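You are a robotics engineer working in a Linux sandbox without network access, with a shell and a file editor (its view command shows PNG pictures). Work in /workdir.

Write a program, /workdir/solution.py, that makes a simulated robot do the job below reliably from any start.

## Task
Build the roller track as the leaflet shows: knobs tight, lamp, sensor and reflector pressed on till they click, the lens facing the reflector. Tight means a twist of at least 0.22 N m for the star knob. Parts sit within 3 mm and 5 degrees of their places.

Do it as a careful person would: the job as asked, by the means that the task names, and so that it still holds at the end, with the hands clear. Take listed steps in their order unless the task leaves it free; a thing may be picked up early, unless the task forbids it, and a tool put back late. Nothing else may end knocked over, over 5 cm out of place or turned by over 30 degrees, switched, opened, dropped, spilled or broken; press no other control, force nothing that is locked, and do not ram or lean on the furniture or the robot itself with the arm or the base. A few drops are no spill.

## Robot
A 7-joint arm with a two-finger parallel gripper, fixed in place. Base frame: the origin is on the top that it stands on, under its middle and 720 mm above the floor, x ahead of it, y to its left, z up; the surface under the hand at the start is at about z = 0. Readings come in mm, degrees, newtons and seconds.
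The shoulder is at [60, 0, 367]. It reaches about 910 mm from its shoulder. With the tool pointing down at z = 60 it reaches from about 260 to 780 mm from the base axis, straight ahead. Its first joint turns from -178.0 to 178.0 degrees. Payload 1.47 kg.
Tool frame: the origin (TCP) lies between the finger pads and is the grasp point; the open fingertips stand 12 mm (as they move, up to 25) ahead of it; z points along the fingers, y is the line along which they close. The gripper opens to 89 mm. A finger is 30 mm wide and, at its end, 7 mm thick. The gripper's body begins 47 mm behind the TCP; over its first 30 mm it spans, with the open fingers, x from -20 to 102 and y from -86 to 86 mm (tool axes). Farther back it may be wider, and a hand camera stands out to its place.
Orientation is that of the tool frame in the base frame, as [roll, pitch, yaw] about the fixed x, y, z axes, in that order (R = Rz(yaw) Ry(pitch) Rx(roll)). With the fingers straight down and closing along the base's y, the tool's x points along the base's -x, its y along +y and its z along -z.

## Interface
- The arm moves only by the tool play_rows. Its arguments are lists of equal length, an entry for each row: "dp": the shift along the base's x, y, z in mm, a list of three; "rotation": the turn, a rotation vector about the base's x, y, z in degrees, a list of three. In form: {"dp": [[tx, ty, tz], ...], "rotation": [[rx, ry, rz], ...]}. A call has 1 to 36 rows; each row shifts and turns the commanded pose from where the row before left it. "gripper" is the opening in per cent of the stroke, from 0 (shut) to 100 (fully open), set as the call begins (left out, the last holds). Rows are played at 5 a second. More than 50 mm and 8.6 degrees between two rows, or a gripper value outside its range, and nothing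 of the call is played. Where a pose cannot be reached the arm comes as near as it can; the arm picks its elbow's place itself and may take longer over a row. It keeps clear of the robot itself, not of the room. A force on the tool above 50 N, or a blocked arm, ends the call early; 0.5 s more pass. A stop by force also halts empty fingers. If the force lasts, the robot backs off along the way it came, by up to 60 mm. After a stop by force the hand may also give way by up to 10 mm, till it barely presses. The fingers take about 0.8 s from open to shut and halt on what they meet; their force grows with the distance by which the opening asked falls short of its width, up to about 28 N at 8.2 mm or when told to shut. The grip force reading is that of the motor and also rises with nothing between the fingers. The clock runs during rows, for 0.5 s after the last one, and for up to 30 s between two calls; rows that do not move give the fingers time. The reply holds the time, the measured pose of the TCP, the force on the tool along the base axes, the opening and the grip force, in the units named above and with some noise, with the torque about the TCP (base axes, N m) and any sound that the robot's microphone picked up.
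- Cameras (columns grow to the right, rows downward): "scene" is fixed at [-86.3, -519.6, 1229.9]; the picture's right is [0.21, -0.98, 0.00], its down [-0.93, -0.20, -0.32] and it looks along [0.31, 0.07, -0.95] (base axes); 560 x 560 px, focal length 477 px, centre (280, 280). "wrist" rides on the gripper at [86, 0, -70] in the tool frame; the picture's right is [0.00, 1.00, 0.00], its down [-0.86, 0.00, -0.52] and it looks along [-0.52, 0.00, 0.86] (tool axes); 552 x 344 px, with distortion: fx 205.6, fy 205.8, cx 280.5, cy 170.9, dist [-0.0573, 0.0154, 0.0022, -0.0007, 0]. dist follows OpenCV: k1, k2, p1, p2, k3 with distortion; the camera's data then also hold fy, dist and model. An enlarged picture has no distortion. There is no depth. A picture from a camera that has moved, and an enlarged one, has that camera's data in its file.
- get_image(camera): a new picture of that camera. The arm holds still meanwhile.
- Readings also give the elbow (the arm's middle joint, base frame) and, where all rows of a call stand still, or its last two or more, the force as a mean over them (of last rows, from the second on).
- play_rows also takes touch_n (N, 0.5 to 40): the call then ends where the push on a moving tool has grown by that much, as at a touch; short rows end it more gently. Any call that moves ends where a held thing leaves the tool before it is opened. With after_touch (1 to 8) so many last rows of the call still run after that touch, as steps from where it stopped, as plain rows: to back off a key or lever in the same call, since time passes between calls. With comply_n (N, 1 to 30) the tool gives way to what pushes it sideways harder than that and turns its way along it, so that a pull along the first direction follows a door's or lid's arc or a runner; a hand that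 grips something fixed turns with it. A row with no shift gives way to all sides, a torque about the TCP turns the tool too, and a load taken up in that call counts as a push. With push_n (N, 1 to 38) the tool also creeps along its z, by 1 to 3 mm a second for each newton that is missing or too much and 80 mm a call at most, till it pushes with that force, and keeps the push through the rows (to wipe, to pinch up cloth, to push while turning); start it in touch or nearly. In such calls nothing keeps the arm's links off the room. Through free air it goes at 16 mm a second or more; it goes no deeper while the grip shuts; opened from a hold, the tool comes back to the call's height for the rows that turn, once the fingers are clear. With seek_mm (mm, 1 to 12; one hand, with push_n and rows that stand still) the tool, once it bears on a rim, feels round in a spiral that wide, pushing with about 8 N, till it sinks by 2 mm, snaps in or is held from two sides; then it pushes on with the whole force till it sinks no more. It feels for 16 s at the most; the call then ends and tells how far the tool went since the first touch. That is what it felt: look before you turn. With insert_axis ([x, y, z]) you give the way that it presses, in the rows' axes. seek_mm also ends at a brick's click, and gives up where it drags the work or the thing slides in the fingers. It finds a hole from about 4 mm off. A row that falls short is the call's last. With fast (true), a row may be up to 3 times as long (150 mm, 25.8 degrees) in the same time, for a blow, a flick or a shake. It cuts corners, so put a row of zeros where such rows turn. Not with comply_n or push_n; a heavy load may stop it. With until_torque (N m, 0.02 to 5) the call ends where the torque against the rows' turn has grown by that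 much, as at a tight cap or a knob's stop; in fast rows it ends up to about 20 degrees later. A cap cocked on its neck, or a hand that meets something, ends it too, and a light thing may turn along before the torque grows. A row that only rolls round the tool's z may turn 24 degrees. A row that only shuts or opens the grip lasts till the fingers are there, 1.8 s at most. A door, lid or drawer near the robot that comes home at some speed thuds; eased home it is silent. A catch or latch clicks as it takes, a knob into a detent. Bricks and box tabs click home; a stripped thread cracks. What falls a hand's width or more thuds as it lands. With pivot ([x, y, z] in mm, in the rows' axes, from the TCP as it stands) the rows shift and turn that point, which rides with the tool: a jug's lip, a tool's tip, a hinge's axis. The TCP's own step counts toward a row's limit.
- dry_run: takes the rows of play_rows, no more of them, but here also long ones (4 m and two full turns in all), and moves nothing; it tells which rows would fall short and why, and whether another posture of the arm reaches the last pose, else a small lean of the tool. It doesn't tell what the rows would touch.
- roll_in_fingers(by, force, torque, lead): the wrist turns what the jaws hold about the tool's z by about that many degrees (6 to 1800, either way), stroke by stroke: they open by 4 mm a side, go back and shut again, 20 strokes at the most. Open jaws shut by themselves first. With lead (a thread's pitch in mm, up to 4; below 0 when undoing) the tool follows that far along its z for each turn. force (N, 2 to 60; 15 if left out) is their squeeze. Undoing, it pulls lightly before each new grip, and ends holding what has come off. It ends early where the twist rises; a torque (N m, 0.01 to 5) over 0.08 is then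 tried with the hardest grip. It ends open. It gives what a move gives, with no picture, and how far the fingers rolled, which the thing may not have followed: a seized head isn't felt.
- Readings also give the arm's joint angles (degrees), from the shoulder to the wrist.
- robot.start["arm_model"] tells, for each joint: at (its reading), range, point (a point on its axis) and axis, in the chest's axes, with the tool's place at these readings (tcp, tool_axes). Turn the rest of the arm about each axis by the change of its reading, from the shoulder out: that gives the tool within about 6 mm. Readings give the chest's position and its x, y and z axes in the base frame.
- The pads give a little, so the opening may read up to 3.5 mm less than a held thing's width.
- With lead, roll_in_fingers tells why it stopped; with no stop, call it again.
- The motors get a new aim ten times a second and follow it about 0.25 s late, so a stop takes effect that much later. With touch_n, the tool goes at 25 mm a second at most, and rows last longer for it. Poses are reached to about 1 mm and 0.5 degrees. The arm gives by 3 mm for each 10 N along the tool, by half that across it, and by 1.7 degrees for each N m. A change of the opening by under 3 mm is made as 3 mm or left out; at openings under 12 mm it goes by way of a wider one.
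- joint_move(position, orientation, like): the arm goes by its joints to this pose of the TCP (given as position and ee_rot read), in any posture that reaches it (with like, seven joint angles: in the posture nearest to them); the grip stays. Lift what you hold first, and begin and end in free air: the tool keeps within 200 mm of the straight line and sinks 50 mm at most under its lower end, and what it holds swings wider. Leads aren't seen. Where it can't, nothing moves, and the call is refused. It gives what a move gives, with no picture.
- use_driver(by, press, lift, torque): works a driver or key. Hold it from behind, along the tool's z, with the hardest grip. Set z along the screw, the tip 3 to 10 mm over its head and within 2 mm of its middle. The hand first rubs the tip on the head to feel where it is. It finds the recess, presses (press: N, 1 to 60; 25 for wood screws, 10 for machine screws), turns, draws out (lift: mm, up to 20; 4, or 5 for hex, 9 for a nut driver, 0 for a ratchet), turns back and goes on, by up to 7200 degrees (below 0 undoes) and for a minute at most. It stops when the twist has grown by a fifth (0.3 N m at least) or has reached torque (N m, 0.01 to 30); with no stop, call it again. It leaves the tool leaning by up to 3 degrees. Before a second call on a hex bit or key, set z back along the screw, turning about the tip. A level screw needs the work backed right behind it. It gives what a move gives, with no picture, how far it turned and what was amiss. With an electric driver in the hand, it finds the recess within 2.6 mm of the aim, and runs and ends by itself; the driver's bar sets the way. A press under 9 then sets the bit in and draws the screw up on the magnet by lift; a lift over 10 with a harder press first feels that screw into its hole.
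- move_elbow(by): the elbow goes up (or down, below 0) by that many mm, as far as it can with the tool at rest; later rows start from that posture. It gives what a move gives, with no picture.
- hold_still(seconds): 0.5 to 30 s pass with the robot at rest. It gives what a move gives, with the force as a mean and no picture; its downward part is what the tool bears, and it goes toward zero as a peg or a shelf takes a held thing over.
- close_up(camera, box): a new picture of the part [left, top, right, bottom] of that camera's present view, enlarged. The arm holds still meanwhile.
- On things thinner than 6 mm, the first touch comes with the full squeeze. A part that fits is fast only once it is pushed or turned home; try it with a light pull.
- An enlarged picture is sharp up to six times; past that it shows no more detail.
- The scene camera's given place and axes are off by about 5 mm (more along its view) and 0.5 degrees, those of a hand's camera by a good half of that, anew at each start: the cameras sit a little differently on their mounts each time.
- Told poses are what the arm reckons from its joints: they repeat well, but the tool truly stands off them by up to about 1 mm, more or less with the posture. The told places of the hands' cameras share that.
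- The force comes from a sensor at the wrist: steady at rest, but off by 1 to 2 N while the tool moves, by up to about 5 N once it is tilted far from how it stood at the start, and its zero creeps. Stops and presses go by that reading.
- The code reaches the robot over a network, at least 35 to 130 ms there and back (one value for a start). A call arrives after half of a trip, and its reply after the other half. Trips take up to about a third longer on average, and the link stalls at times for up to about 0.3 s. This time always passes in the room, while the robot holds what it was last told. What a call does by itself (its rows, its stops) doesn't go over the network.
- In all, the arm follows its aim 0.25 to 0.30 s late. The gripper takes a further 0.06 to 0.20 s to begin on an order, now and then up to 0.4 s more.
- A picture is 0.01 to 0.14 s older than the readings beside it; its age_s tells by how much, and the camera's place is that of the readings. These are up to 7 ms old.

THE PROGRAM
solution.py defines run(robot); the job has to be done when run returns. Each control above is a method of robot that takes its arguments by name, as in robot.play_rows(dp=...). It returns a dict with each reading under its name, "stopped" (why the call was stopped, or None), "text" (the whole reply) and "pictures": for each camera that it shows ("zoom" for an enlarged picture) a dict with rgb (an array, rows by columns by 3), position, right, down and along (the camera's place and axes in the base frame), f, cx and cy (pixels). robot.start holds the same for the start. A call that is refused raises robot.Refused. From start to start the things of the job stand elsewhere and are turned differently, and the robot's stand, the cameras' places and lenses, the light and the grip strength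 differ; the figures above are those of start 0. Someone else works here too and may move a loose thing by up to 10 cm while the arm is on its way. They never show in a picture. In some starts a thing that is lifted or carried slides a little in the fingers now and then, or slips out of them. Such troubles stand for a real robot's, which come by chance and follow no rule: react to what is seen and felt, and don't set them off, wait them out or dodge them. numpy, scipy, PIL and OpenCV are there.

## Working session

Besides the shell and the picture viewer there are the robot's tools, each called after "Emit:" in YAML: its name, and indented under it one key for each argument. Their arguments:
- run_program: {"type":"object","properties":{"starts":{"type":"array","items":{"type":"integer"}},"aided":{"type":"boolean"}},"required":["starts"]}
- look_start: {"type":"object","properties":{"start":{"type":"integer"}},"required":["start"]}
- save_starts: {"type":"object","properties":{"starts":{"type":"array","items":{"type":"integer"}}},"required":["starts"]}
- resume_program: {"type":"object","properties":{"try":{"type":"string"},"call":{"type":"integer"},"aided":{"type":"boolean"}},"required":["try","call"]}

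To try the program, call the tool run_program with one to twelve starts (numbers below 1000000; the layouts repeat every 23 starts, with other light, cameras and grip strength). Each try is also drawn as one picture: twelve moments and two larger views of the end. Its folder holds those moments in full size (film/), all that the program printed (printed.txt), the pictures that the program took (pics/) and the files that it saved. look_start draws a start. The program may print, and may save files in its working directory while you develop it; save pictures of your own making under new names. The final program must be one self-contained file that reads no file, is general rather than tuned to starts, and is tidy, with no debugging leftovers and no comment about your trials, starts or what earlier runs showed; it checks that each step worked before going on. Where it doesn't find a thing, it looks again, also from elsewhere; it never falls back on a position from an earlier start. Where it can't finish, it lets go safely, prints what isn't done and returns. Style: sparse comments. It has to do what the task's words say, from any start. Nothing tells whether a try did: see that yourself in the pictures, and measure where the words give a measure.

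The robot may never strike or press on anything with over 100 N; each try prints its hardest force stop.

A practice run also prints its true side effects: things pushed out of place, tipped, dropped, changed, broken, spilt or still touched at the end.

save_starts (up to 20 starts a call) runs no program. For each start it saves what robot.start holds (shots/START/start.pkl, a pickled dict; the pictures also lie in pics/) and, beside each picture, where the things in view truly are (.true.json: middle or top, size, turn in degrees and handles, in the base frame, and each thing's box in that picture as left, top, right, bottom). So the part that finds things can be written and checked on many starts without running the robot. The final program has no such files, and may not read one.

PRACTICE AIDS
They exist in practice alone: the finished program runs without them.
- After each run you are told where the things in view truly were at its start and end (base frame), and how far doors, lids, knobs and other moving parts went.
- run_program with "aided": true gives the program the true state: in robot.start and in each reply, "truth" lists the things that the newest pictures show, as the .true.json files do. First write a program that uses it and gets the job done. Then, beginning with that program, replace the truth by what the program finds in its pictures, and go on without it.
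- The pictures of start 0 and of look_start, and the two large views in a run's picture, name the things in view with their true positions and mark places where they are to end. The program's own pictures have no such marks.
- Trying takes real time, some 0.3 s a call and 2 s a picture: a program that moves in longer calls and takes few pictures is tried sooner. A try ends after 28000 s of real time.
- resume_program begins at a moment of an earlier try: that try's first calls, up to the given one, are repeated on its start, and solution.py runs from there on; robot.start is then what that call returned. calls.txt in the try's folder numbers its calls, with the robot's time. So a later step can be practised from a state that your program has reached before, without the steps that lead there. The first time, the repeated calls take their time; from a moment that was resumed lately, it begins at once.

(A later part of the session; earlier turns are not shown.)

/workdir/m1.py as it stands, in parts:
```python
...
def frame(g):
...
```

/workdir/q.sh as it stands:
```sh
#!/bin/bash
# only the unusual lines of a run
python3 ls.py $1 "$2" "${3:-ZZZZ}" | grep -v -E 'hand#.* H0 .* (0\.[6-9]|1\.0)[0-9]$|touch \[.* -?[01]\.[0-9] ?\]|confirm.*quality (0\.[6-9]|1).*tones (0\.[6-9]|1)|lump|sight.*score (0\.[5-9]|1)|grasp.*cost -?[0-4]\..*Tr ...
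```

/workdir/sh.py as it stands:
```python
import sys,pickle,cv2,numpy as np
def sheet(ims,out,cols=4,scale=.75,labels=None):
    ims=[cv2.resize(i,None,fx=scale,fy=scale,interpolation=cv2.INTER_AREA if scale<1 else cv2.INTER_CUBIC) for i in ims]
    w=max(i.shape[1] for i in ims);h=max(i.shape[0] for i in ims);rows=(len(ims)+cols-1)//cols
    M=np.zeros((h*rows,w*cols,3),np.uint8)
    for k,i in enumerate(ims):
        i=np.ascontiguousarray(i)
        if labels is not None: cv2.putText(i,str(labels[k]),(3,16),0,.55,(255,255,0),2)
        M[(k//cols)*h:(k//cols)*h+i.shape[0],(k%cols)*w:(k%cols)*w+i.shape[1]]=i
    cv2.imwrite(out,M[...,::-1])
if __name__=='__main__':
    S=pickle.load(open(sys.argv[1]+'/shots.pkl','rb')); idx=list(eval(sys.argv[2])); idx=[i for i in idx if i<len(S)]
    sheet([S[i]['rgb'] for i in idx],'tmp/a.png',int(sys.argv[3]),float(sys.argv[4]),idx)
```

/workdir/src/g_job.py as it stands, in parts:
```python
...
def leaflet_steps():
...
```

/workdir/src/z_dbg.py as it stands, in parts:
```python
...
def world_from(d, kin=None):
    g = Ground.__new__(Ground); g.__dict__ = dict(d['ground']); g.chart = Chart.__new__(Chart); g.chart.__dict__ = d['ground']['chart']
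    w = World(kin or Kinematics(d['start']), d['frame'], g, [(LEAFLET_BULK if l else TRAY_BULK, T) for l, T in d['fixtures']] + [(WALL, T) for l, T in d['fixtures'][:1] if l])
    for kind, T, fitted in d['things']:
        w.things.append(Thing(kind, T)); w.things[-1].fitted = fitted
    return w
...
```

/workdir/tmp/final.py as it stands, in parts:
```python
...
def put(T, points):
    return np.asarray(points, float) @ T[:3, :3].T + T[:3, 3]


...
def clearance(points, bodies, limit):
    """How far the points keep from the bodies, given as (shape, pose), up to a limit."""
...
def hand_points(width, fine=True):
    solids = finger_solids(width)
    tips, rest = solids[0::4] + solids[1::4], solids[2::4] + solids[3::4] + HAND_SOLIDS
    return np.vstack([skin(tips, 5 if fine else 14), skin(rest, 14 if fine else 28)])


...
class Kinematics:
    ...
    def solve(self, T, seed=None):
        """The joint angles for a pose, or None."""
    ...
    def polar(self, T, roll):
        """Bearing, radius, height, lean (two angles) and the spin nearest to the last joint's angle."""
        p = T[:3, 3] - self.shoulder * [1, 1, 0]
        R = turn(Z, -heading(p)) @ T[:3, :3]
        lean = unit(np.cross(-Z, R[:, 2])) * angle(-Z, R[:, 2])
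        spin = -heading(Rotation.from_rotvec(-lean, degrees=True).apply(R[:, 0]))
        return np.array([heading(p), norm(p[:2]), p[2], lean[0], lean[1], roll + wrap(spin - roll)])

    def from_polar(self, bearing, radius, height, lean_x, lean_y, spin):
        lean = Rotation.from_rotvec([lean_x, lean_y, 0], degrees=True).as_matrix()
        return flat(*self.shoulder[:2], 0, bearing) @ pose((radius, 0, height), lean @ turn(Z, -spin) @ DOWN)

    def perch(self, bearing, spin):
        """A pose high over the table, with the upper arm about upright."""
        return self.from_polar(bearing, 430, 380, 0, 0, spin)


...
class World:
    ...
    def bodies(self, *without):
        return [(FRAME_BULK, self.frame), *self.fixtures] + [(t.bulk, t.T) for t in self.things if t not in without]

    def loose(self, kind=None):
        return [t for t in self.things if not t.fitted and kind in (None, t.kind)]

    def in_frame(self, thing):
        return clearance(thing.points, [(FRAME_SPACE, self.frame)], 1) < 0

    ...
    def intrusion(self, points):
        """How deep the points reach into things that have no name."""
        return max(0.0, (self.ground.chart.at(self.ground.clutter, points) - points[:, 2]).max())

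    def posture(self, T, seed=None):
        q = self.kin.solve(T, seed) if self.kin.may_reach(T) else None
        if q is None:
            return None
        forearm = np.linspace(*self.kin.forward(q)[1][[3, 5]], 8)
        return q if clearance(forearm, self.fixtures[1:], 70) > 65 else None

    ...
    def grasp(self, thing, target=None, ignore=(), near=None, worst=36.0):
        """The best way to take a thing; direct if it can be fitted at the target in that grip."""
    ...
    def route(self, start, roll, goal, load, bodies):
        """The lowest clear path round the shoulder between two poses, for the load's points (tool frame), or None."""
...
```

Emit:
run_program:
  starts: [12,13,14,15,16,17]

```text
start 12: the program ran to its end; ended at 1810 s after 1019 calls; force stops 0; side effects: none; picture: runs/025_start12/film.png
truly, at the start (base frame, mm): steel roller middle [245.0, 395.0, 21.0], turned -90.0 degrees; steel roller middle [245.0, 333.0, 21.0], turned -90.0 degrees; steel roller middle [245.0, 271.0, 21.0], turned -90.0 degrees; steel roller middle [401.0, 395.0, 21.0], turned -90.0 degrees; steel roller middle [401.0, 333.0, 21.0], turned -90.0 degrees; brake roller middle [425.0, 483.0, 15.0], turned 85.0 degrees; guide rail middle [424.0, 42.0, 11.0], turned -96.0 degrees; guide rail middle [527.0, -271.0, 11.0], turned -75.0 degrees; end stop middle [-16.0, -320.0, 23.0], turned 39.0 degrees; star knob middle [289.0, 31.0, 18.0], turned -6.0 degrees; star knob middle [288.0, -363.0, 18.0], turned 4.0 degrees; star knob middle [103.0, -155.0, 18.0], turned 61.0 degrees; star knob middle [190.0, -343.0, 18.0], turned -137.0 degrees; light sensor middle [320.0, -245.0, 25.0], turned -171.0 degrees; reflector middle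 [231.0, -236.0, 27.0], turned -31.0 degrees; signal lamp middle [371.0, -324.0, 26.0], turned -91.0 degrees
truly, at the end (base frame, mm): steel roller middle [284.0, -68.0, 44.0], turned -90.0 degrees; steel roller middle [284.0, 35.0, 44.0], turned -90.0 degrees; steel roller middle [283.0, 88.0, 44.0], turned -90.0 degrees; steel roller middle [282.0, 139.0, 44.0], turned -90.0 degrees; steel roller middle [283.0, -17.0, 44.0], turned -90.0 degrees; brake roller middle [283.0, -119.0, 44.0], turned 90.0 degrees; guide rail middle [463.0, -260.0, 11.0], turned 90.0 degrees; guide rail middle [364.0, 10.0, 63.0], turned -90.0 degrees; end stop middle [-16.0, -320.0, 23.0], turned 39.0 degrees; star knob middle [94.0, 340.0, 18.0], turned 76.0 degrees; star knob middle [288.0, -363.0, 18.0], turned 4.0 degrees; star knob middle [103.0, -155.0, 18.0], turned 61.0 degrees; star knob middle [190.0, -343.0, 18.0], turned -137.0 degrees; light sensor middle [320.0, -245.0, 25.0], turned -171.0 degrees; reflector middle [231.0, -236.0, 27.0], turned -31.0 degrees; signal lamp middle [371.0, -324.0, 26.0], turned -91.0 degrees
FAILED Trouble('there is no room to set the guide rail down') 7

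start 13: the program ran to its end; ended at 1549 s after 748 calls; force stops 0; side effects: none; picture: runs/025_start13/film.png
truly, at the start (base frame, mm): steel roller middle [245.0, 195.0, 21.0], turned -90.0 degrees; steel roller middle [245.0, 133.0, 21.0], turned -90.0 degrees; steel roller middle [245.0, 71.0, 21.0], turned -90.0 degrees; steel roller middle [590.0, 246.0, 15.0], turned -5.0 degrees; steel roller middle [416.0, 247.0, 19.0], turned -164.0 degrees; brake roller middle [401.0, 71.0, 21.0], turned -90.0 degrees; guide rail middle [429.0, -140.0, 11.0], turned -83.0 degrees; guide rail middle [523.0, -412.0, 11.0], turned -5.0 degrees; end stop middle [121.0, -517.0, 23.0], turned -110.0 degrees; star knob middle [506.0, -535.0, 18.0], turned 65.0 degrees; star knob middle [399.0, -506.0, 18.0], turned 150.0 degrees; star knob middle [269.0, -192.0, 18.0], turned 7.0 degrees; star knob middle [291.0, -684.0, 18.0], turned -162.0 degrees; light sensor middle [278.0, -619.0, 25.0], turned 8.0 degrees; reflector middle [59.0, -190.0, 27.0], turned 44.0 degrees; signal lamp middle [471.0, -661.0, 26.0], turned -115.0 degrees
truly, at the end (base frame, mm): steel roller middle [283.0, -268.0, 44.0], turned -90.0 degrees; steel roller middle [283.0, -216.0, 44.0], turned -90.0 degrees; steel roller middle [283.0, -164.0, 44.0], turned 90.0 degrees; steel roller middle [283.0, -111.0, 44.0], turned -90.0 degrees; steel roller middle [283.0, -61.0, 44.0], turned -90.0 degrees; brake roller middle [282.0, -319.0, 44.0], turned -90.0 degrees; guide rail middle [203.0, -190.0, 63.0], turned 90.0 degrees; guide rail middle [363.0, -191.0, 63.0], turned -90.0 degrees; end stop middle [283.0, -391.0, 75.0], turned -90.0 degrees; star knob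 middle [369.0, -280.0, 73.0], turned 58.0 degrees; star knob middle [369.0, -100.0, 73.0], turned -49.0 degrees; star knob middle [197.0, -280.0, 73.0], turned -31.0 degrees; star knob middle [197.0, -100.0, 73.0], turned 115.0 degrees; light sensor middle [198.0, -358.0, 77.0], turned -90.0 degrees; reflector middle [369.0, -358.0, 79.0], turned -90.0 degrees; signal lamp middle [369.0, -20.0, 78.0], turned -49.0 degrees

start 14: the program ran to its end; ended at 2737 s after 1480 calls; force stops 0; side effects: none; picture: runs/025_start14/film.png
truly, at the start (base frame, mm): steel roller middle [245.0, 695.0, 21.0], turned -90.0 degrees; steel roller middle [245.0, 633.0, 21.0], turned -90.0 degrees; steel roller middle [245.0, 571.0, 21.0], turned -90.0 degrees; steel roller middle [401.0, 695.0, 21.0], turned -90.0 degrees; steel roller middle [401.0, 633.0, 21.0], turned -90.0 degrees; brake roller middle [401.0, 571.0, 21.0], turned -90.0 degrees; guide rail middle [431.0, 385.0, 11.0], turned -82.0 degrees; guide rail middle [448.0, 22.0, 11.0], turned -89.0 degrees; end stop middle [286.0, 354.0, 23.0], turned -152.0 degrees; star knob middle [508.0, 15.0, 18.0], turned 77.0 degrees; star knob middle [326.0, 64.0, 18.0], turned 180.0 degrees; star knob middle [284.0, 173.0, 18.0], turned 25.0 degrees; star knob middle [130.0, 289.0, 18.0], turned -94.0 degrees; light sensor middle [185.0, 28.0, 25.0], turned -124.0 degrees; reflector middle [239.0, -142.0, 27.0], turned 139.0 degrees; signal lamp middle [358.0, -23.0, 26.0], turned 26.0 degrees
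truly, at the end (base frame, mm): steel roller middle [283.0, 283.0, 44.0], turned -90.0 degrees; steel roller middle [283.0, 387.0, 44.0], turned -90.0 degrees; steel roller middle [284.0, 439.0, 44.0], turned -90.0 degrees; steel roller middle [283.0, 231.0, 44.0], turned -90.0 degrees; steel roller middle [283.0, 335.0, 44.0], turned -90.0 degrees; brake roller middle [284.0, 179.0, 44.0], turned -90.0 degrees; guide rail middle [204.0, 310.0, 63.0], turned 90.0 degrees; guide rail middle [364.0, 311.0, 63.0], turned -90.0 degrees; end stop middle [284.0, 110.0, 75.0], turned 90.0 degrees; star knob middle [197.0, 400.0, 73.0], turned 100.0 degrees; star knob middle [197.0, 220.0, 73.0], turned -139.0 degrees; star knob middle [369.0, 220.0, 73.0], turned 9.0 degrees; star knob middle [369.0, 400.0, 73.0], turned -37.0 degrees; light sensor middle [92.0, 591.0, 25.0], turned 15.0 degrees; filling hopper middle [328.0, 898.0, 14.0], turned 0.0 degrees
FAILED Trouble('the light sensor slipped out') 14

start 15: the program ran to its end; ended at 574 s after 308 calls; force stops 0; side effects: none; picture: runs/025_start15/film.png
truly, at the start (base frame, mm): steel roller middle [245.0, 95.0, 21.0], turned -90.0 degrees; steel roller middle [545.0, 209.0, 15.0], turned 67.0 degrees; steel roller middle [245.0, -29.0, 21.0], turned -90.0 degrees; steel roller middle [270.0, -216.0, 15.0], turned -19.0 degrees; steel roller middle [401.0, 33.0, 21.0], turned -90.0 degrees; brake roller middle [206.0, -86.0, 15.0], turned 102.0 degrees; guide rail middle [438.0, -222.0, 11.0], turned -90.0 degrees; guide rail middle [456.0, -576.0, 11.0], turned -89.0 degrees; end stop middle [84.0, -265.0, 23.0], turned 84.0 degrees; star knob middle [321.0, -531.0, 18.0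], turned -174.0 degrees; star knob middle [533.0, -527.0, 18.0], turned 77.0 degrees; star knob middle [334.0, -613.0, 18.0], turned -96.0 degrees; star knob middle [55.0, -551.0, 18.0], turned -90.0 degrees; light sensor middle [323.0, -744.0, 25.0], turned -118.0 degrees; reflector middle [101.0, -608.0, 27.0], turned 75.0 degrees; signal lamp middle [149.0, -728.0, 26.0], turned 54.0 degrees
truly, at the end (base frame, mm): steel roller middle [284.0, -264.0, 44.0], turned -90.0 degrees; steel roller middle [283.0, -368.0, 44.0], turned -90.0 degrees; steel roller middle [282.0, -213.0, 44.0], turned -90.0 degrees; steel roller middle [284.0, -419.0, 44.0], turned -90.0 degrees; steel roller middle [284.0, -317.0, 44.0], turned -90.0 degrees; brake roller middle [206.0, -86.0, 15.0], turned 102.0 degrees; guide rail middle [438.0, -222.0, 11.0], turned -90.0 degrees; guide rail middle [456.0, -576.0, 11.0], turned -89.0 degrees; end stop middle [84.0, -265.0, 23.0], turned 84.0 degrees; star knob middle [321.0, -531.0, 18.0], turned -174.0 degrees; star knob middle [533.0, -527.0, 18.0], turned 77.0 degrees; star knob middle [334.0, -613.0, 18.0], turned -96.0 degrees; star knob middle [55.0, -551.0, 18.0], turned -90.0 degrees; light sensor middle [323.0, -744.0, 25.0], turned -118.0 degrees; reflector middle [101.0, -608.0, 27.0], turned 75.0 degrees; signal lamp middle [149.0, -728.0, 26.0], turned 54.0 degrees
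FAILED Trouble('there is no way to grip the brake roller') 5

start 16: the program ran to its end; ended at 289 s after 135 calls; force stops 0; side effects: none; picture: runs/025_start16/film.png
truly, at the start (base frame, mm): steel roller middle [245.0, 395.0, 21.0], turned -90.0 degrees; steel roller middle [245.0, 333.0, 21.0], turned -90.0 degrees; steel roller middle [248.0, 218.0, 15.0], turned -94.0 degrees; steel roller middle [505.0, 440.0, 15.0], turned 81.0 degrees; steel roller middle [311.0, 87.0, 15.0], turned 168.0 degrees; brake roller middle [401.0, 271.0, 21.0], turned -90.0 degrees; guide rail middle [437.0, 58.0, 11.0], turned -86.0 degrees; guide rail middle [540.0, -281.0, 11.0], turned -156.0 degrees; end stop middle [326.0, -475.0, 23.0], turned 98.0 degrees; star knob middle [361.0, -398.0, 18.0], turned 165.0 degrees; star knob middle [422.0, -138.0, 18.0], turned -146.0 degrees; star knob middle [291.0, -276.0, 18.0], turned -51.0 degrees; star knob middle [501.0, -150.0, 18.0], turned 165.0 degrees; light sensor middle [270.0, -391.0, 25.0], turned 87.0 degrees; signal lamp middle [354.0, -332.0, 26.0], turned -99.0 degrees
truly, at the end (base frame, mm): steel roller middle [245.0, 395.0, 21.0], turned -90.0 degrees; steel roller middle [245.0, 333.0, 21.0], turned -90.0 degrees; steel roller middle [248.0, 218.0, 15.0], turned -94.0 degrees; steel roller middle [505.0, 440.0, 15.0], turned 81.0 degrees; steel roller middle [311.0, 87.0, 15.0], turned 168.0 degrees; brake roller middle [401.0, 271.0, 21.0], turned -90.0 degrees; guide rail middle [437.0, 58.0, 11.0], turned -86.0 degrees; guide rail middle [540.0, -281.0, 11.0], turned -156.0 degrees; end stop middle [326.0, -475.0, 23.0], turned 98.0 degrees; star knob middle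 [361.0, -398.0, 18.0], turned 165.0 degrees; star knob middle [422.0, -138.0, 18.0], turned -146.0 degrees; star knob middle [291.0, -276.0, 18.0], turned -51.0 degrees; star knob middle [501.0, -150.0, 18.0], turned 165.0 degrees; light sensor middle [270.0, -391.0, 25.0], turned 87.0 degrees; reflector middle [211.0, -321.0, 27.0], turned -94.0 degrees; signal lamp middle [354.0, -332.0, 26.0], turned -99.0 degrees
FAILED Trouble('the arm finds no way') 0

start 17: the program ran to its end; ended at 1341 s after 660 calls; force stops 0; side effects: none; picture: runs/025_start17/film.png
truly, at the start (base frame, mm): steel roller middle [245.0, 95.0, 21.0], turned -90.0 degrees; steel roller middle [245.0, 33.0, 21.0], turned -90.0 degrees; steel roller middle [245.0, -29.0, 21.0], turned -90.0 degrees; steel roller middle [497.0, 155.0, 15.0], turned -91.0 degrees; steel roller middle [401.0, 33.0, 21.0], turned -90.0 degrees; brake roller middle [401.0, -29.0, 21.0], turned -90.0 degrees; guide rail middle [422.0, -295.0, 11.0], turned -88.0 degrees; guide rail middle [536.0, -675.0, 11.0], turned -64.0 degrees; end stop middle [284.0, -281.0, 23.0], turned 87.0 degrees; star knob middle [225.0, -662.0, 18.0], turned -52.0 degrees; star knob middle [133.0, -380.0, 18.0], turned 77.0 degrees; star knob middle [329.0, -536.0, 18.0], turned 53.0 degrees; star knob middle [89.0, -482.0, 18.0], turned -172.0 degrees; light sensor middle [380.0, -674.0, 25.0], turned -37.0 degrees; reflector middle [167.0, -698.0, 27.0], turned -8.0 degrees; signal lamp middle [273.0, -796.0, 26.0], turned 49.0 degrees
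truly, at the end (base frame, mm): steel roller middle [284.0, -367.0, 44.0], turned -90.0 degrees; steel roller middle [284.0, -315.0, 44.0], turned -90.0 degrees; steel roller middle [284.0, -265.0, 44.0], turned -90.0 degrees; steel roller middle [284.0, -160.0, 44.0], turned -90.0 degrees; steel roller middle [283.0, -213.0, 44.0], turned -90.0 degrees; brake roller middle [283.0, -419.0, 44.0], turned -90.0 degrees; guide rail middle [364.0, -291.0, 63.0], turned -90.0 degrees; guide rail middle [203.0, -291.0, 63.0], turned 90.0 degrees; end stop middle [284.0, -491.0, 75.0], turned -90.0 degrees; star knob middle [197.0, -380.0, 73.0], turned -36.0 degrees; star knob middle [369.0, -200.0, 73.0], turned -119.0 degrees; star knob middle [369.0, -380.0, 73.0], turned 163.0 degrees; star knob middle [197.0, -200.0, 73.0], turned -136.0 degrees; light sensor middle [198.0, -458.0, 77.0], turned -90.0 degrees; reflector middle [369.0, -458.0, 79.0], turned -90.0 degrees; signal lamp middle [369.0, -120.0, 78.0], turned -176.0 degrees
```

```bash
cd /workdir; cat ls.py; for s in 16 15; do echo ==== $s; ./q.sh 025_start$s 'calibrate' | grep -v cand | head -90; done
```

```text
import sys,glob,re
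f=glob.glob(f'runs/{sys.argv[1]}/log.txt')[0]; a=sys.argv[2] if len(sys.argv)>2 else ''; b=sys.argv[3] if len(sys.argv)>3 else None
on=not a; hand=[]; pic=0; last=None
for l in open(f):
    l=l.rstrip()
    if a and not on and re.search(a,l): on=True
    elif on and b and re.search(b,l): break
    if l.startswith('    # '): pic=l.split()[-1]; continue
    if not on: continue
    if l.startswith('    . '):
        m=re.search(r'q\[[^\]]*\](.*)',l); t=m.group(1).strip()
        t=re.sub(r"\{'stops so far[^}]*\}",'',t)
        if t and 'move_' not in l and 'as much as was asked' not in t and 'torque grew' not in t: print('   !',l.split()[1],t[:150])
        continue
    if l.startswith('  in hand'):
        m=re.search(r'change \[(.*)\] score (.*)',l); hand.append((float(m.group(2))-(0,.07,.12)[len(hand)],len(hand),m.group(1).split(),m.group(2)))
        if len(hand)==3: h=max(hand); print(f'  hand#{pic} H{h[1]} {" ".join(h[2])} {h[3]}'); hand=[]
        continue
    if re.match(r'\s+(cand|check|calibrate|leaflet|tray|turned from)|  File|    [a-z~^]',l): continue
    if l.startswith('  known'): print(' known',len(re.findall(r"\('",l))); continue
    l=re.sub(r'(\d\.\d)\d{3,}',r'\1',l); l=re.sub(r'\s+',' ',l).replace('[ ','[')
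    if l.startswith(' grasp'):
        k=l.split(' cost')[0]
        if last==k: continue
        last=k
    elif not l.startswith(' sight'): last=None
    print(re.sub(r'^ (sight|confirm)',rf' \1#{pic}',l)[:(420 if 'known' in l else 170)])
==== 16
[0 steel roller]
 grasp steel roller cost 6.5 hold [-15. 0. 0.] open 39 direct True z [0.27 -0.06 -0.96] rest 0
 unwind [-30. -9. -9. 118. -2. 71. 70.]
TROUBLE the arm finds no way
 grasp steel roller cost 6.6 hold [-15. 0. 0.] open 39 direct True z [0.27 -0.06 -0.96] rest 0
 unwind [36. -9. 4. 118. 1. 71. -81.]
TROUBLE the arm finds no way
 grasp steel roller cost 6.8 hold [-15. 0. 0.] open 39 direct True z [0.27 -0.06 -0.96] rest 0
 unwind [10. -11. 28. 118. 5. 71. 76.]
TROUBLE the arm finds no way
 grasp steel roller cost 6.6 hold [-15. 0. 0.] open 39 direct True z [0.27 -0.06 -0.96] rest 0
 unwind [80. -12. -37. 118. -7. 72. -74.]
TROUBLE the arm finds no way
 grasp steel roller cost 6.8 hold [-15. 0. 0.] open 39 direct True z [0.27 -0.06 -0.96] rest 0
 unwind [11. -10. 27. 118. 5. 71. 76.]
TROUBLE the arm finds no way
 grasp steel roller cost 6.6 hold [-15. 0. 0.] open 39 direct True z [0.27 -0.06 -0.96] rest 0
 unwind [78. -11. -35. 118. -7. 72. -74.]
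TROUBLE the arm finds no way
 grasp steel roller cost 6.8 hold [-15. 0. 0.] open 39 direct True z [0.27 -0.06 -0.96] rest 0
 unwind [11. -11. 27. 118. 5. 71. 76.]
TROUBLE the arm finds no way
 grasp steel roller cost 6.6 hold [-15. 0. 0.] open 39 direct True z [0.27 -0.06 -0.96] rest 0
 unwind [78. -11. -35. 118. -7. 72. -74.]
TROUBLE the arm finds no way
 grasp steel roller cost 6.8 hold [-15. 0. 0.] open 39 direct True z [0.27 -0.06 -0.96] rest 0
 unwind [11. -10. 27. 118. 5. 71. 76.]
TROUBLE the arm finds no way
Traceback (most recent call last):
<run_path>.Trouble: the arm finds no way

==== 15
[4 steel roller]
 grasp steel roller cost 6.3 h[0.] open 39 direct True z [-0.3 0. -0.95] rest 0
[5 brake roller]
TROUBLE there is no way to grip the brake roller
 examined brake roller [206.4 -85.5 14.4] up [0.02 0. 1. ] yaw -169 [0.8, 0.79]
TROUBLE there is no way to grip the brake roller
 examined brake roller [206.1 -85.7 14.1] up [0.02 0. 1. ] yaw -169 [0.83, 0.82]
TROUBLE there is no way to grip the brake roller
 examined brake roller [206.2 -85.7 14.2] up [0.03 0. 1. ] yaw -169 [0.85, 0.84]
TROUBLE there is no way to grip the brake roller
 examined brake roller [206.2 -85.6 15.7] up [-0.01 0. 1. ] yaw -168 [0.84, 0.83]
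TROUBLE there is no way to grip the brake roller
 examined brake roller [205.9 -85.3 15.1] up [-0. 0. 1.] yaw -168 [0.85, 0.84]
TROUBLE there is no way to grip the brake roller
 examined brake roller [206. -85.4 15.2] up [-0. 0. 1.] yaw -168 [0.85, 0.84]
TROUBLE there is no way to grip the brake roller
 examined brake roller [206.4 -85.4 15.4] up [-0. 0. 1.] yaw -168 [0.85, 0.84]
TROUBLE there is no way to grip the brake roller
 examined brake roller [206.3 -85.5 14.7] up [-0.02 0. 1. ] yaw 12 [0.79, 0.73]
TROUBLE there is no way to grip the brake roller
Traceback (most recent call last):
<run_path>.Trouble: there is no way to grip the brake roller
```

View /workdir/runs/025_start16/film.png

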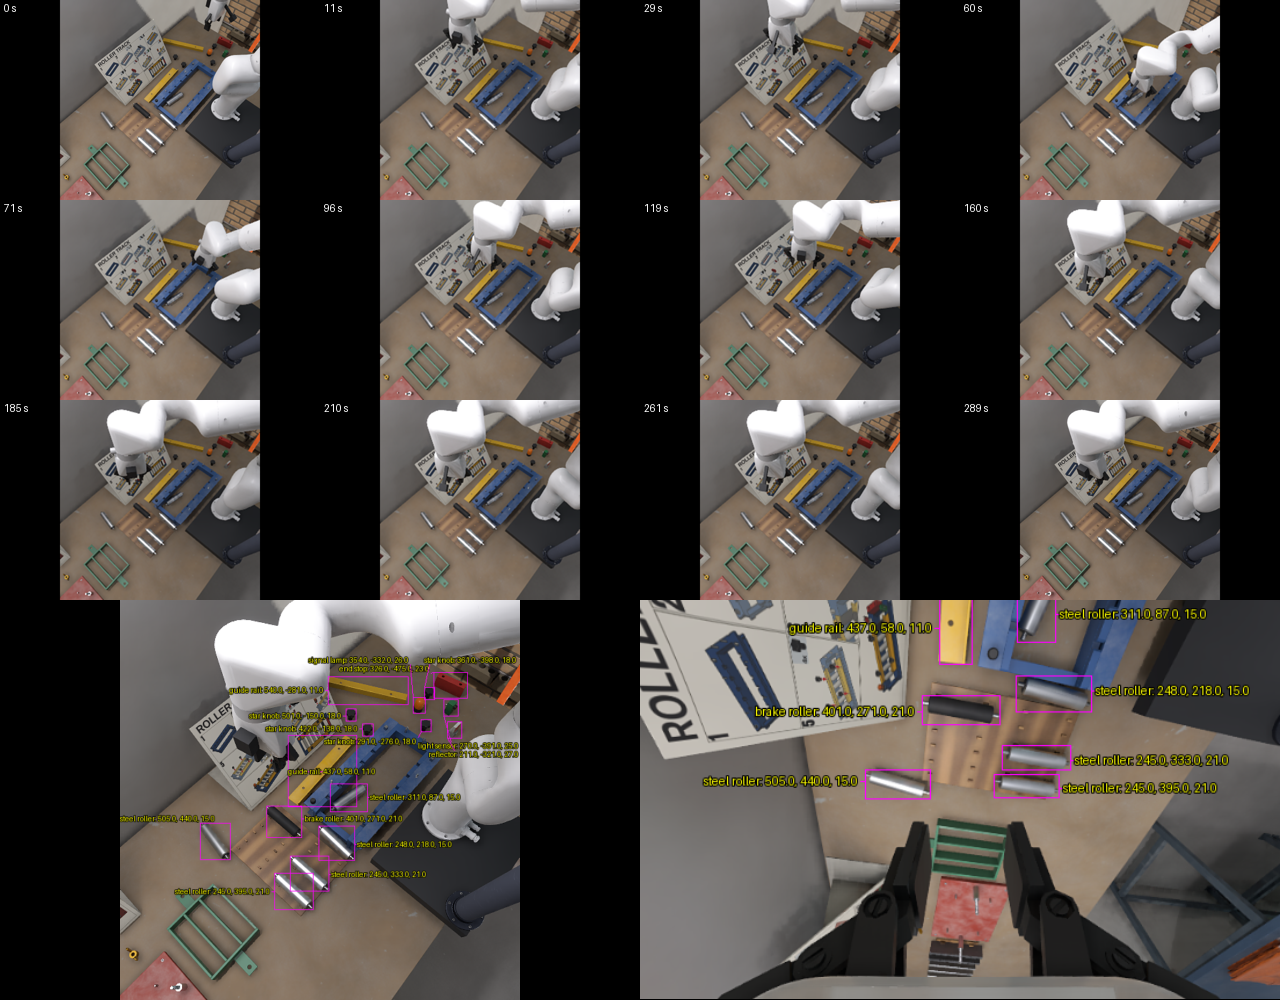

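```bash
cd /workdir; cat > t39.py <<'E'
from dev import *
w=world_from(pickle.load(open('runs/025_start16/state00.pkl','rb'))); kin=w.kin
th=[t for t in w.loose('steel roller') if w.in_frame(t)][0]
target=w.frame@leaflet_steps()[0].place
g=w.grasp(th,target); goal=g.above
print(goal, w.posture(goal), w.posture(g.T))
q=kin.solve(goal); print('q',q)
start=kin.perch(10,76)
load=hand_points(89,False); bodies=w.bodies()
print(w.route(start,76,goal,load,bodies) is not None)
a,b=kin.polar(start,76),kin.polar(goal,q[6]); print(a,b)
for h in (120,150,190,240,300,350,410):
    x=b.copy(); x[2]=h; T=kin.from_polar(*x); print(h,kin.solve(T),w.posture(T) is not None, clearance(put(T,load),bodies,40))
print(clearance(put(goal,load),bodies,40), w.intrusion(put(goal,load)))
E
OMP_NUM_THREADS=1 python3 t39.py
```

```text
[[ -0.2   -0.94   0.27 282.98]
 [ -0.98   0.19  -0.06  78.1 ]
 [  0.    -0.28  -0.96 103.98]
 [  0.     0.     0.     1.  ]] [   6.1    -6.58    0.4   172.35 -100.64    5.14 -151.91] [  19.31   19.96   -4.11  155.29 -147.14   11.14  -95.92]
q [   6.1    -6.58    0.4   172.35 -100.64    5.14 -151.91]
False
[ 10. 430. 380.   0.  -0.  76.] [  19.33  236.3   103.98   -8.4   -13.62 -239.09]
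120 None False 37.137578482528355
150 None False 40
190 None False 40
240 None False 40
300 [ 28.27 -64.96   0.15 170.37 -11.49  62.79 134.13] True 40
350 [ 28.93 -64.61   0.13 162.14 -10.99  70.65 133.14] True 40
410 [ 29.59 -62.09   0.11 151.47 -10.73  78.77 132.21] True 40
26.190469777367937 0.0
```

View /workdir/runs/025_start15/film.png

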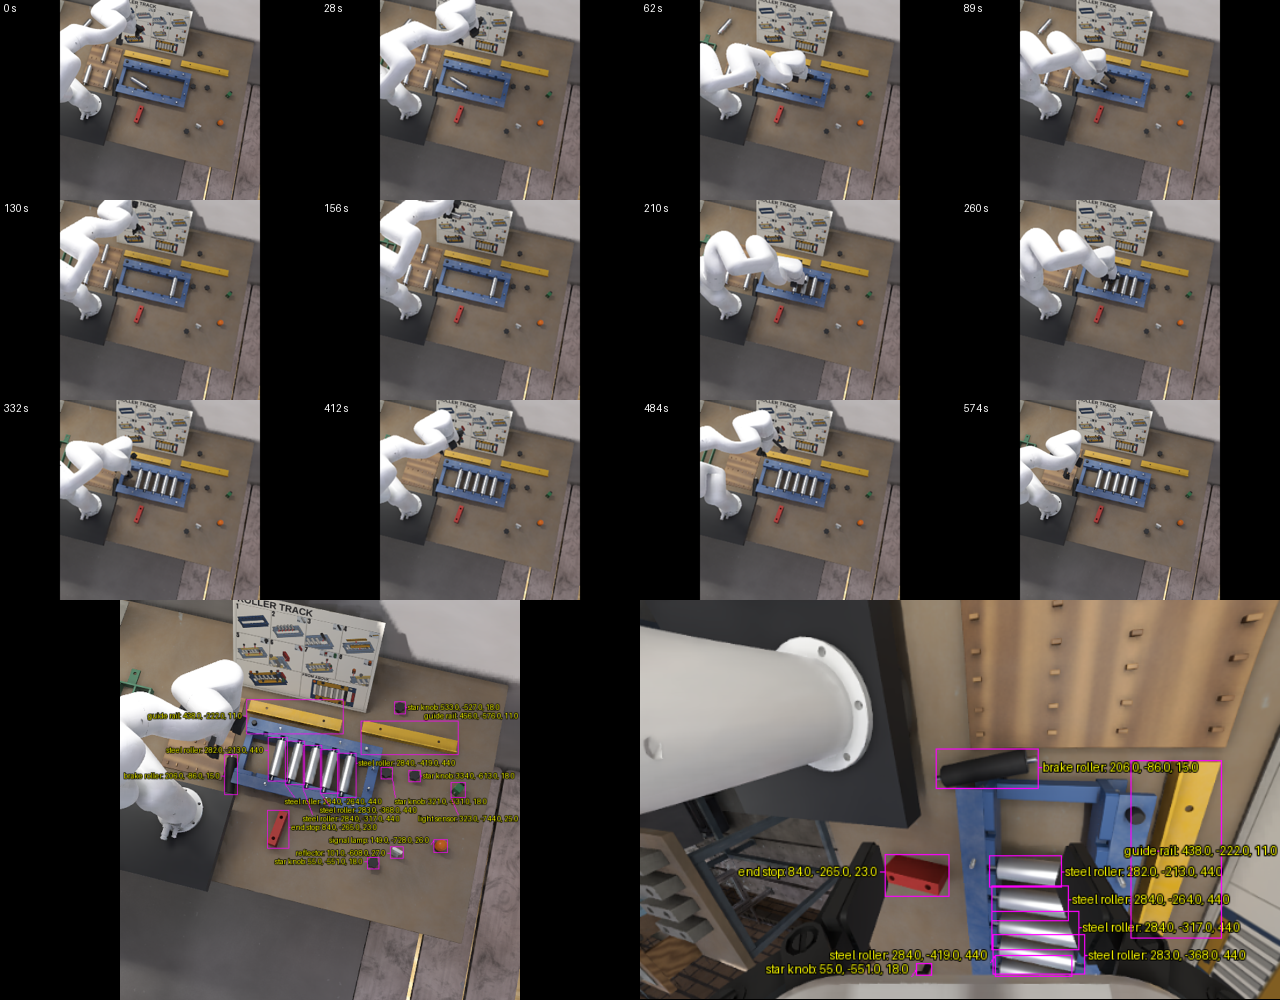

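```bash
cd /workdir; ./q.sh 025_start12 'calibrate' | grep -v cand | head -70; echo ======; ./q.sh 025_start14 'calibrate' | grep -v cand | cut -c1-120| head -130
```

```text
[0 steel roller]
 grasp star knob cost 2.4 h[28.] open 52 direct False z [-0.21 0.02 -0.98] rest 0
 park star knob at [93. 340. 0.] up [0. 0. 1.] z [-0.05 -0.2 -0.98]
[4 steel roller]
 drag steel roller cost 40.0 by [-100. 0. 0.]
 unwind [35. -25. -64. 117. -24. 76. 15.]
 examined steel roller [206.7 394.7 20.8] up [-0.01 0. 1. ] yaw 0 [0.66, 0.01]
 grasp steel roller cost 5.6 hold [15. 0. 0.] open 52 direct True z [-0.22 -0. -0.98] rest 0
[7 guide rail]
 grasp guide rail cost 13.4 hold [0. -20. 14.] open 13 direct False z [-0.21 0.02 -0.98] rest 0
 park guide rail at [483. -310. 0.] up [0. 0. 1.] z [0. 0. -1.]
 grasp guide rail cost 6.1 hold [0. -20. 14.] open 26 direct False z [0. 0. -1.] rest 0
 park guide rail at [543. -290. 0.] up [0. 0. 1.] z [-0. 0. -1.]
 grasp guide rail cost 6.1 hold [0. -20. 14.] open 26 direct False z [-0. 0. -1.] rest 0
 park guide rail at [533. -300. 0.] up [0. 0. 1.] z [0. 0.01 -1. ]
 grasp guide rail cost 6.1 hold [0. -20. 14.] open 26 direct False z [0. 0. -1.] rest 0
 park guide rail at [523. -340. 0.] up [0. 0. 1.] z [-0. 0. -1.]
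 grasp guide rail cost 6.1 hold [0. -20. 14.] open 26 direct False z [-0. 0. -1.] rest 0
 park guide rail at [503. -310. 0.] up [0. 0. 1.] z [-0. -0. -1.]
 grasp guide rail cost 6.1 hold [0. -20. 14.] open 26 direct False z [-0. -0. -1.] rest 0
 park guide rail at [483. -310. 0.] up [0. 0. 1.] z [-0. -0.01 -1. ]
TROUBLE there is no grip for fitting the guide rail
 grasp guide rail cost 6.4 hold [0. -20. 14.] open 26 direct False z [-0. -0. -1.] rest 0
 park guide rail at [543. -290. 0.] up [0. 0. 1.] z [0. -0. -1.]
 grasp guide rail cost 6.1 hold [0. -20. 14.] open 26 direct False z [0. -0. -1.] rest 0
 park guide rail at [543. -340. 0.] up [0. 0. 1.] z [0. 0. -1.]
 grasp guide rail cost 6.1 hold [0. -20. 14.] open 26 direct False z [-0. -0. -1.] rest 0
 park guide rail at [533. -330. 0.] up [0. 0. 1.] z [-0. 0.01 -1. ]
 grasp guide rail cost 6.1 hold [0. -20. 14.] open 26 direct False z [-0. -0. -1.] rest 0
 park guide rail at [483. -340. 0.] up [0. 0. 1.] z [-0. -0. -1.]
 grasp guide rail cost 6.1 hold [0. -20. 14.] open 26 direct False z [0. 0. -1.] rest 0
 park guide rail at [523. -340. 0.] up [0. 0. 1.] z [-0. 0. -1.]
 grasp guide rail cost 6.1 hold [0. -20. 14.] open 26 direct False z [0. -0. -1.] rest 0
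 park guide rail at [503. -370. 0.] up [0. 0. 1.] z [0. 0. -1.]
TROUBLE there is no grip for fitting the guide rail
 grasp guide rail cost 6.4 hold [0. -20. 14.] open 26 direct False z [0. 0. -1.] rest 0
 park guide rail at [503. -370. 0.] up [0. 0. 1.] z [0. 0. -1.]
 grasp guide rail cost 6.1 hold [0. -20. 14.] open 26 direct False z [-0. -0. -1.] rest 0
 park guide rail at [553. -330. 0.] up [0. 0. 1.] z [0. 0.01 -1. ]
 grasp guide rail cost 6.1 hold [0. -20. 14.] open 26 direct False z [0. 0. -1.] rest 0
 park guide rail at [473. -410. 0.] up [0. 0. 1.] z [-0.01 -0. -1. ]
 grasp guide rail cost 6.1 hold [0. -20. 14.] open 26 direct False z [-0. -0. -1.] rest 0
 park guide rail at [473. -410. 0.] up [0. 0. 1.] z [0. 0. -1.]
 grasp guide rail cost 6.1 hold [0. -20. 14.] open 26 direct False z [0. 0. -1.] rest 0
 park guide rail at [433. -450. 0.] up [0. 0. 1.] z [-0.01 -0. -1. ]
 grasp guide rail cost 6.1 hold [0. -20. 14.] open 26 direct False z [-0. -0. -1.] rest 0
 park guide rail at [423. -420. 0.] up [0. 0. 1.] z [0. 0. -1.]
TROUBLE there is no grip for fitting the guide rail
 grasp guide rail cost 6.1 hold [0. -20. 14.] open 26 direct False z [0. 0. -1.] rest 0
 park guide rail at [393. -460. 0.] up [0. 0. 1.] z [0. 0. -1.]
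 grasp guide rail cost 6.1 hold [0. -20. 14.] open 26 direct False z [0. 0. -1.] rest 0
 park guide rail at [353. -450. 0.] up [0. 0. 1.] z [0. 0. -1.]
 grasp guide rail cost 6.1 hold [0. -20. 14.] open 26 direct False z [-0. -0. -1.] rest 0
 park guide rail at [203. -450. 0.] up [0. 0. 1.] z [-0. 0. -1.]
 grasp guide rail cost 6.1 hold [0. -20. 14.] open 26 direct False z [-0. 0. -1.] rest 0
 park guide rail at [203. -450. 0.] up [0. 0. 1.] z [0. -0. -1.]
 grasp guide rail cost 6.4 hold [0. -20. 14.] open 26 direct False z [0. -0. -1.] rest 0
 park guide rail at [273. -460. 0.] up [0. 0. 1.] z [0. -0. -1.]
 grasp guide rail cost 6.2 hold [0. -20. 14.] open 26 direct False z [0. -0. -1.] rest 0
 park guide rail at [273. -460. 0.] up [0. 0. 1.] z [-0. 0. -1.]
TROUBLE there is no grip for fitting the guide rail
 grasp guide rail cost 6.3 hold [0. -20. 14.] open 26 direct False z [-0. 0. -1.] rest 0
 park guide rail at [483. -450. 0.] up [0. 0. 1.] z [-0. 0. -1.]
 grasp guide rail cost 6.1 hold [0. -20. 14.] open 26 direct False z [-0. 0. -1.] rest 0
 park guide rail at [413. -400. 0.] up [0. 0. 1.] z [-0.01 -0.01 -1. ]
 grasp guide rail cost 6.1 hold [0. -20. 14.] open 26 direct False z [-0. -0. -1.] rest 0
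 park guide rail at [583. -300. 0.] up [0. 0. 1.] z [-0. -0. -1.]
 grasp guide rail cost 6.1 hold [0. -20. 14.] open 26 direct False z [-0. -0. -1.] rest 0
 park guide rail at [343. -450. 0.] up [0. 0. 1.] z [0.01 0. -1. ]
 grasp guide rail cost 6.1 hold [0. -20. 14.] open 26 direct False z [0. 0. -1.] rest 0
======
 examined light sensor [185.3 26.4 25. ] up [0. 0. 1.] yaw -124 [0.76, 0.11]
[0 steel roller]
 grasp end stop cost 0.6 h[30.] open 46 direct False z [0. -0. -1.] rest 0
 park end stop at [102. 489. 0.] up [0. 0. 1.] z [-0. 0. -1.]
 grasp star knob cost 1.5 h[28.] open 52 direct False z [-0. -0. -1.] rest 0
 park star knob at [2. 459. 0.] up [0. 0. 1.] z [-0. -0. -1.]
   ! 210.9  6: the held thing left the tool
TROUBLE the steel roller slipped out
 examined steel roller [242.4 570.2 21.2] up [0.01 0. 1. ] yaw 180 [0.58, 0.02]
[5 brake roller]
 touch [1.4 0.3 3.4]
[8 star knob]
 touch [1.5 0.8 5.7]
 twists [0.16, 0.09, 0.24, 0.25, 0.29, 0.22, 0.3, 0.33, 0.5, 0.5] 30.4
[9 star knob]
 touch [1.8 0.6 5.3]
 twists [0.14, 0.19, 0.23, 0.25, 0.31, 0.28, 0.35, 0.42, 0.41] 30.0
[10 star knob]
 twists [0.17, 0.15, 0.24, 0.26, 0.21, 0.31, 0.4, 0.26, 0.39] 30.0
[11 star knob]
 twists [0.11, 0.18, 0.26, 0.27, 0.22, 0.18, 0.43, 0.43] 30.4
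[13 reflector calls]
 grasp reflector cost 5.3 hold [0. 0.1 41. ] open 41 direct True z [-0.07 -0.08 -0.99] rest 0
 touch [-3.4e-01 5.8e-03 9.4e+00]
   ! 1274.1 {'heard': 'snap'}
[14 light sensor]
 grasp light sensor cost 10.3 h[38.] open 44 direct False z [-0.49 0.33 -0.81] rest 0
 park light sensor at [102. 337. 0.] up [0. 0. 1.] z [-0. -0.59 -0.81]
 grasp light sensor cost 7.2 h[38.] open 44 direct False z [0. -0.1 -0.99] rest 0
 park light sensor at [82. 397. 0.] up [0. 0. 1.] z [-0. -0.1 -0.99]
 park light sensor at [114. 538. 0.] up [0. 0. 1.] z [0.07 -0.07 -0.99]
 hand#104 H28 -0.8 -0.5 26.6 -0.4 0.66
 grasp light sensor cost 6.0 h[38.] open 44 direct False z [-0. 0. -1.] rest 0
 park light sensor at [111. 538. 0.] up [0. 0. 1.] z [0. 0. -1.]
 grasp light sensor cost 5.9 h[38.] open 44 direct False z [0. 0. -1.] rest 0
 park light sensor at [122. 547. 0.] up [0. 0. 1.] z [0. 0. -1.]
 grasp light sensor cost 5.9 h[38.] open 44 direct False z [0. 0. -1.] rest 0
 park light sensor at [113. 547. 0.] up [0. 0. 1.] z [-0. 0. -1.]
 grasp light sensor cost 5.9 h[38.] open 44 direct False z [-0. 0. -1.] rest 0
 park light sensor at [172. 587. 0.] up [0. 0. 1.] z [0. 0. -1.]
TROUBLE there is no grip for fitting the light sensor
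 grasp light sensor cost 6.7 h[38.] open 44 direct False z [0. 0. -1.] rest 0
 park light sensor at [173. 587. 0.] up [0. 0. 1.] z [-0. 0. -1.]
 grasp light sensor cost 5.9 h[38.] open 44 direct False z [-0. 0. -1.] rest 0
 park light sensor at [174. 588. 0.] up [0. 0. 1.] z [-0. 0. -1.]
 examined light sensor [158.1 607. 15.1] up [-0.01 -0.97 0.26] yaw 44 [0.81, 0.11]
 grasp light sensor cost 10.1 h[38.] open 44 direct False z [0.24 -0.26 -0.93] rest 0
 park light sensor at [181. 590. 0.] up [0. 0. 1.] z [0.78 -0.21 -0.59]
 hand#132 H2 -1.3 0.7 2.5 2.1 0.69
 examined light sensor [124.2 615.1 10.9] up [1. 0. -0.] yaw -173 [0.83, 0.09]
 grasp light sensor cost 14.3 hold [0. 1.8 33. ] open 57 direct False z [0.53 -0.25 -0.81] rest 0
 park light sensor at [123. 591. 0.] up [0. 0. 1.] z [0.78 -0.21 -0.59]
 grasp light sensor cost 6.7 h[38.] open 44 direct False z [-0. -0. -1.] rest 0
 park light sensor at [132. 571. 0.] up [0. 0. 1.] z [0. -0. -1.]
 grasp light sensor cost 5.9 h[38.] open 44 direct False z [0. -0. -1.] rest 0
 park light sensor at [131. 570. 0.] up [0. 0. 1.] z [0. -0. -1.]
TROUBLE there is no grip for fitting the light sensor
 grasp light sensor cost 6.3 h[38.] open 44 direct False z [0. -0. -1.] rest 0
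 park light sensor at [62. 547. 0.] up [0. 0. 1.] z [0. 0. -1.]
 grasp light sensor cost 5.9 h[38.] open 44 direct False z [0. 0. -1.] rest 0
 park light sensor at [61. 548. 0.] up [0. 0. 1.] z [0. 0. -1.]
 grasp light sensor cost 5.9 h[38.] open 44 direct False z [0. 0. -1.] rest 0
 park light sensor at [64. 548. 0.] up [0. 0. 1.] z [-0. 0. -1.]
 grasp light sensor cost 5.9 h[38.] open 44 direct False z [-0. 0. -1.] rest 0
 park light sensor at [74. 539. 0.] up [0. 0. 1.] z [-0. 0. -1.]
 grasp light sensor cost 5.9 h[38.] open 44 direct False z [-0. 0. -1.] rest 0
 park light sensor at [82. 597. 0.] up [0. 0. 1.] z [-0. 0. -1.]
 grasp light sensor cost 5.9 h[38.] open 44 direct False z [0. 0. -1.] rest 0
 park light sensor at [81. 598. 0.] up [0. 0. 1.] z [0. 0. -1.]
TROUBLE there is no grip for fitting the light sensor
 grasp light sensor cost 6.7 h[38.] open 44 direct False z [0. 0. -1.] rest 0
 park light sensor at [94. 598. 0.] up [0. 0. 1.] z [-0. 0. -1.]
 grasp light sensor cost 5.9 h[38.] open 44 direct False z [-0. 0. -1.] rest 0
 park light sensor at [114. 569. 0.] up [0. 0. 1.] z [-0. 0. -1.]
 grasp light sensor cost 5.9 h[38.] open 44 direct False z [-0. 0. -1.] rest 0
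 park light sensor at [121. 559. 0.] up [0. 0. 1.] z [0. 0. -1.]
 grasp light sensor cost 5.9 h[38.] open 44 direct False z [0. -0. -1.] rest 0
 park light sensor at [151. 578. 0.] up [0. 0. 1.] z [0. 0. -1.]
 grasp light sensor cost 5.9 h[38.] open 44 direct False z [0. 0. -1.] rest 0
 park light sensor at [211. 578. 0.] up [0. 0. 1.] z [0. 0. -1.]
 examined light sensor [226. 563.7 15.2] up [-0.01 -1. 0. ] yaw -133 [0.68, 0.15]
 grasp light sensor cost 15.3 h[38.] open 31 direct False z [-0.49 0.46 -0.74] rest 0
 hand#190 H0 0.7 -2.2 2.7 -0.0 0.43
 park light sensor at [214. 579. 0.] up [0. 0. 1.] z [-0.74 0. -0.67]
 hand#191 H0 -0.5 -1.3 1.2 -0.0 0.57
TROUBLE there is no grip for fitting the light sensor
   ! 2080.1 {'out of reach approached as far as the arm can': 'row 4 (row 4: the arm is stretched; short by 10.0 mm and 
 examined light sensor [235.7 573.1 15. ] up [-0.01 -1. -0. ] yaw -120 [0.67, 0.19]
 grasp light sensor cost 15.0 h[38.] open 44 direct False z [-0.57 0.35 -0.74] rest 0
 park light sensor at [211. 579. 0.] up [0. 0. 1.] z [0.74 -0. -0.67]
 examined light sensor [233.4 583.3 15.1] up [-0.01 -1. 0. ] yaw -89 [0.68, 0.2]
 grasp light sensor cost 13.3 h[38.] open 44 direct False z [-0.59 -0.01 -0.81] rest 0
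TROUBLE the fingers missed the light sensor
 examined light sensor [232.9 583.5 15.2] up [-0. -1. -0.] yaw -89 [0.67, 0.13]
 grasp light sensor cost 14.8 h[38.] open 44 direct False z [-0.59 -0.01 -0.81] rest 0
 hand#215 H44 -25.3 -2.4 22.8 30.0 0.42
 park light sensor at [204. 578. 0.] up [0. 0. 1.] z [-0.29 0.29 -0.91]
 hand#217 H1 -7.4 -2.7 13.1 -3.7 0.34
 examined light sensor [202.3 579.1 25. ] up [0. 0. 1.] yaw 45 [0.19, 0.16]
TROUBLE the light sensor isn't where it was
 examined light sensor [113.5 560.1 10.8] up [-1. 0. -0.] yaw -104 [0.8, 0.17]
 grasp light sensor cost 17.1 hold [0. 1.8 33. ] open 57 direct False z [0.45 -0.39 -0.8 ] rest 0
 park light sensor at [142. 587. 0.] up [0. 0. 1.] z [0.78 -0.21 -0.59]
 grasp light sensor cost 6.7 h[38.] open 44 direct False z [0. 0. -1.] rest 0
 park light sensor at [151. 568. 0.] up [0. 0. 1.] z [0. 0. -1.]
 grasp light sensor cost 5.9 h[38.] open 44 direct False z [0. 0. -1.] rest 0
 park light sensor at [143. 567. 0.] up [0. 0. 1.] z [-0. 0. -1.]
 grasp light sensor cost 5.9 h[38.] open 44 direct False z [-0. 0. -1.] rest 0
 park light sensor at [144. 568. 0.] up [0. 0. 1.] z [-0. 0. -1.]
 grasp light sensor cost 5.9 h[38.] open 44 direct False z [-0. 0. -1.] rest 0
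 park light sensor at [92. 557. 0.] up [0. 0. 1.] z [0. 0. -1.]
 grasp light sensor cost 5.9 h[38.] open 44 direct False z [0. 0. -1.] rest 0
 park light sensor at [101. 548. 0.] up [0. 0. 1.] z [0. 0. -1.]
TROUBLE there is no grip for fitting the light sensor
 grasp light sensor cost 6.7 h[38.] open 44 direct False z [0. 0. -1.] rest 0
 park light sensor at [83. 547. 0.] up [0. 0. 1.] z [-0. 0. -1.]
 grasp light sensor cost 5.9 h[38.] open 44 direct False z [-0. 0. -1.] rest 0
 park light sensor at [94. 538. 0.] up [0. 0. 1.] z [-0. 0. -1.]
 grasp light sensor cost 5.9 h[38.] open 44 direct False z [-0. 0. -1.] rest 0
 park light sensor at [94. 539. 0.] up [0. 0. 1.] z [-0. 0. -1.]
 grasp light sensor cost 5.9 h[38.] open 44 direct False z [-0. 0. -1.] rest 0
 park light sensor at [91. 539. 0.] up [0. 0. 1.] z [0. -0. -1.]
 grasp light sensor cost 5.9 h[38.] open 44 direct False z [0. -0. -1.] rest 0
 park light sensor at [83. 597. 0.] up [0. 0. 1.] z [-0. 0. -1.]
 grasp light sensor cost 5.9 h[38.] open 44 direct False z [-0. 0. -1.] rest 0
 park light sensor at [62. 597. 0.] up [0. 0. 1.] z [0. 0. -1.]
TROUBLE there is no grip for fitting the light sensor
 grasp light sensor cost 6.7 h[38.] open 44 direct False z [0. 0. -1.] rest 0
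 park light sensor at [91. 598. 0.] up [0. 0. 1.] z [0. 0. -1.]
 grasp light sensor cost 5.9 h[38.] open 44 direct False z [0. 0. -1.] rest 0
```

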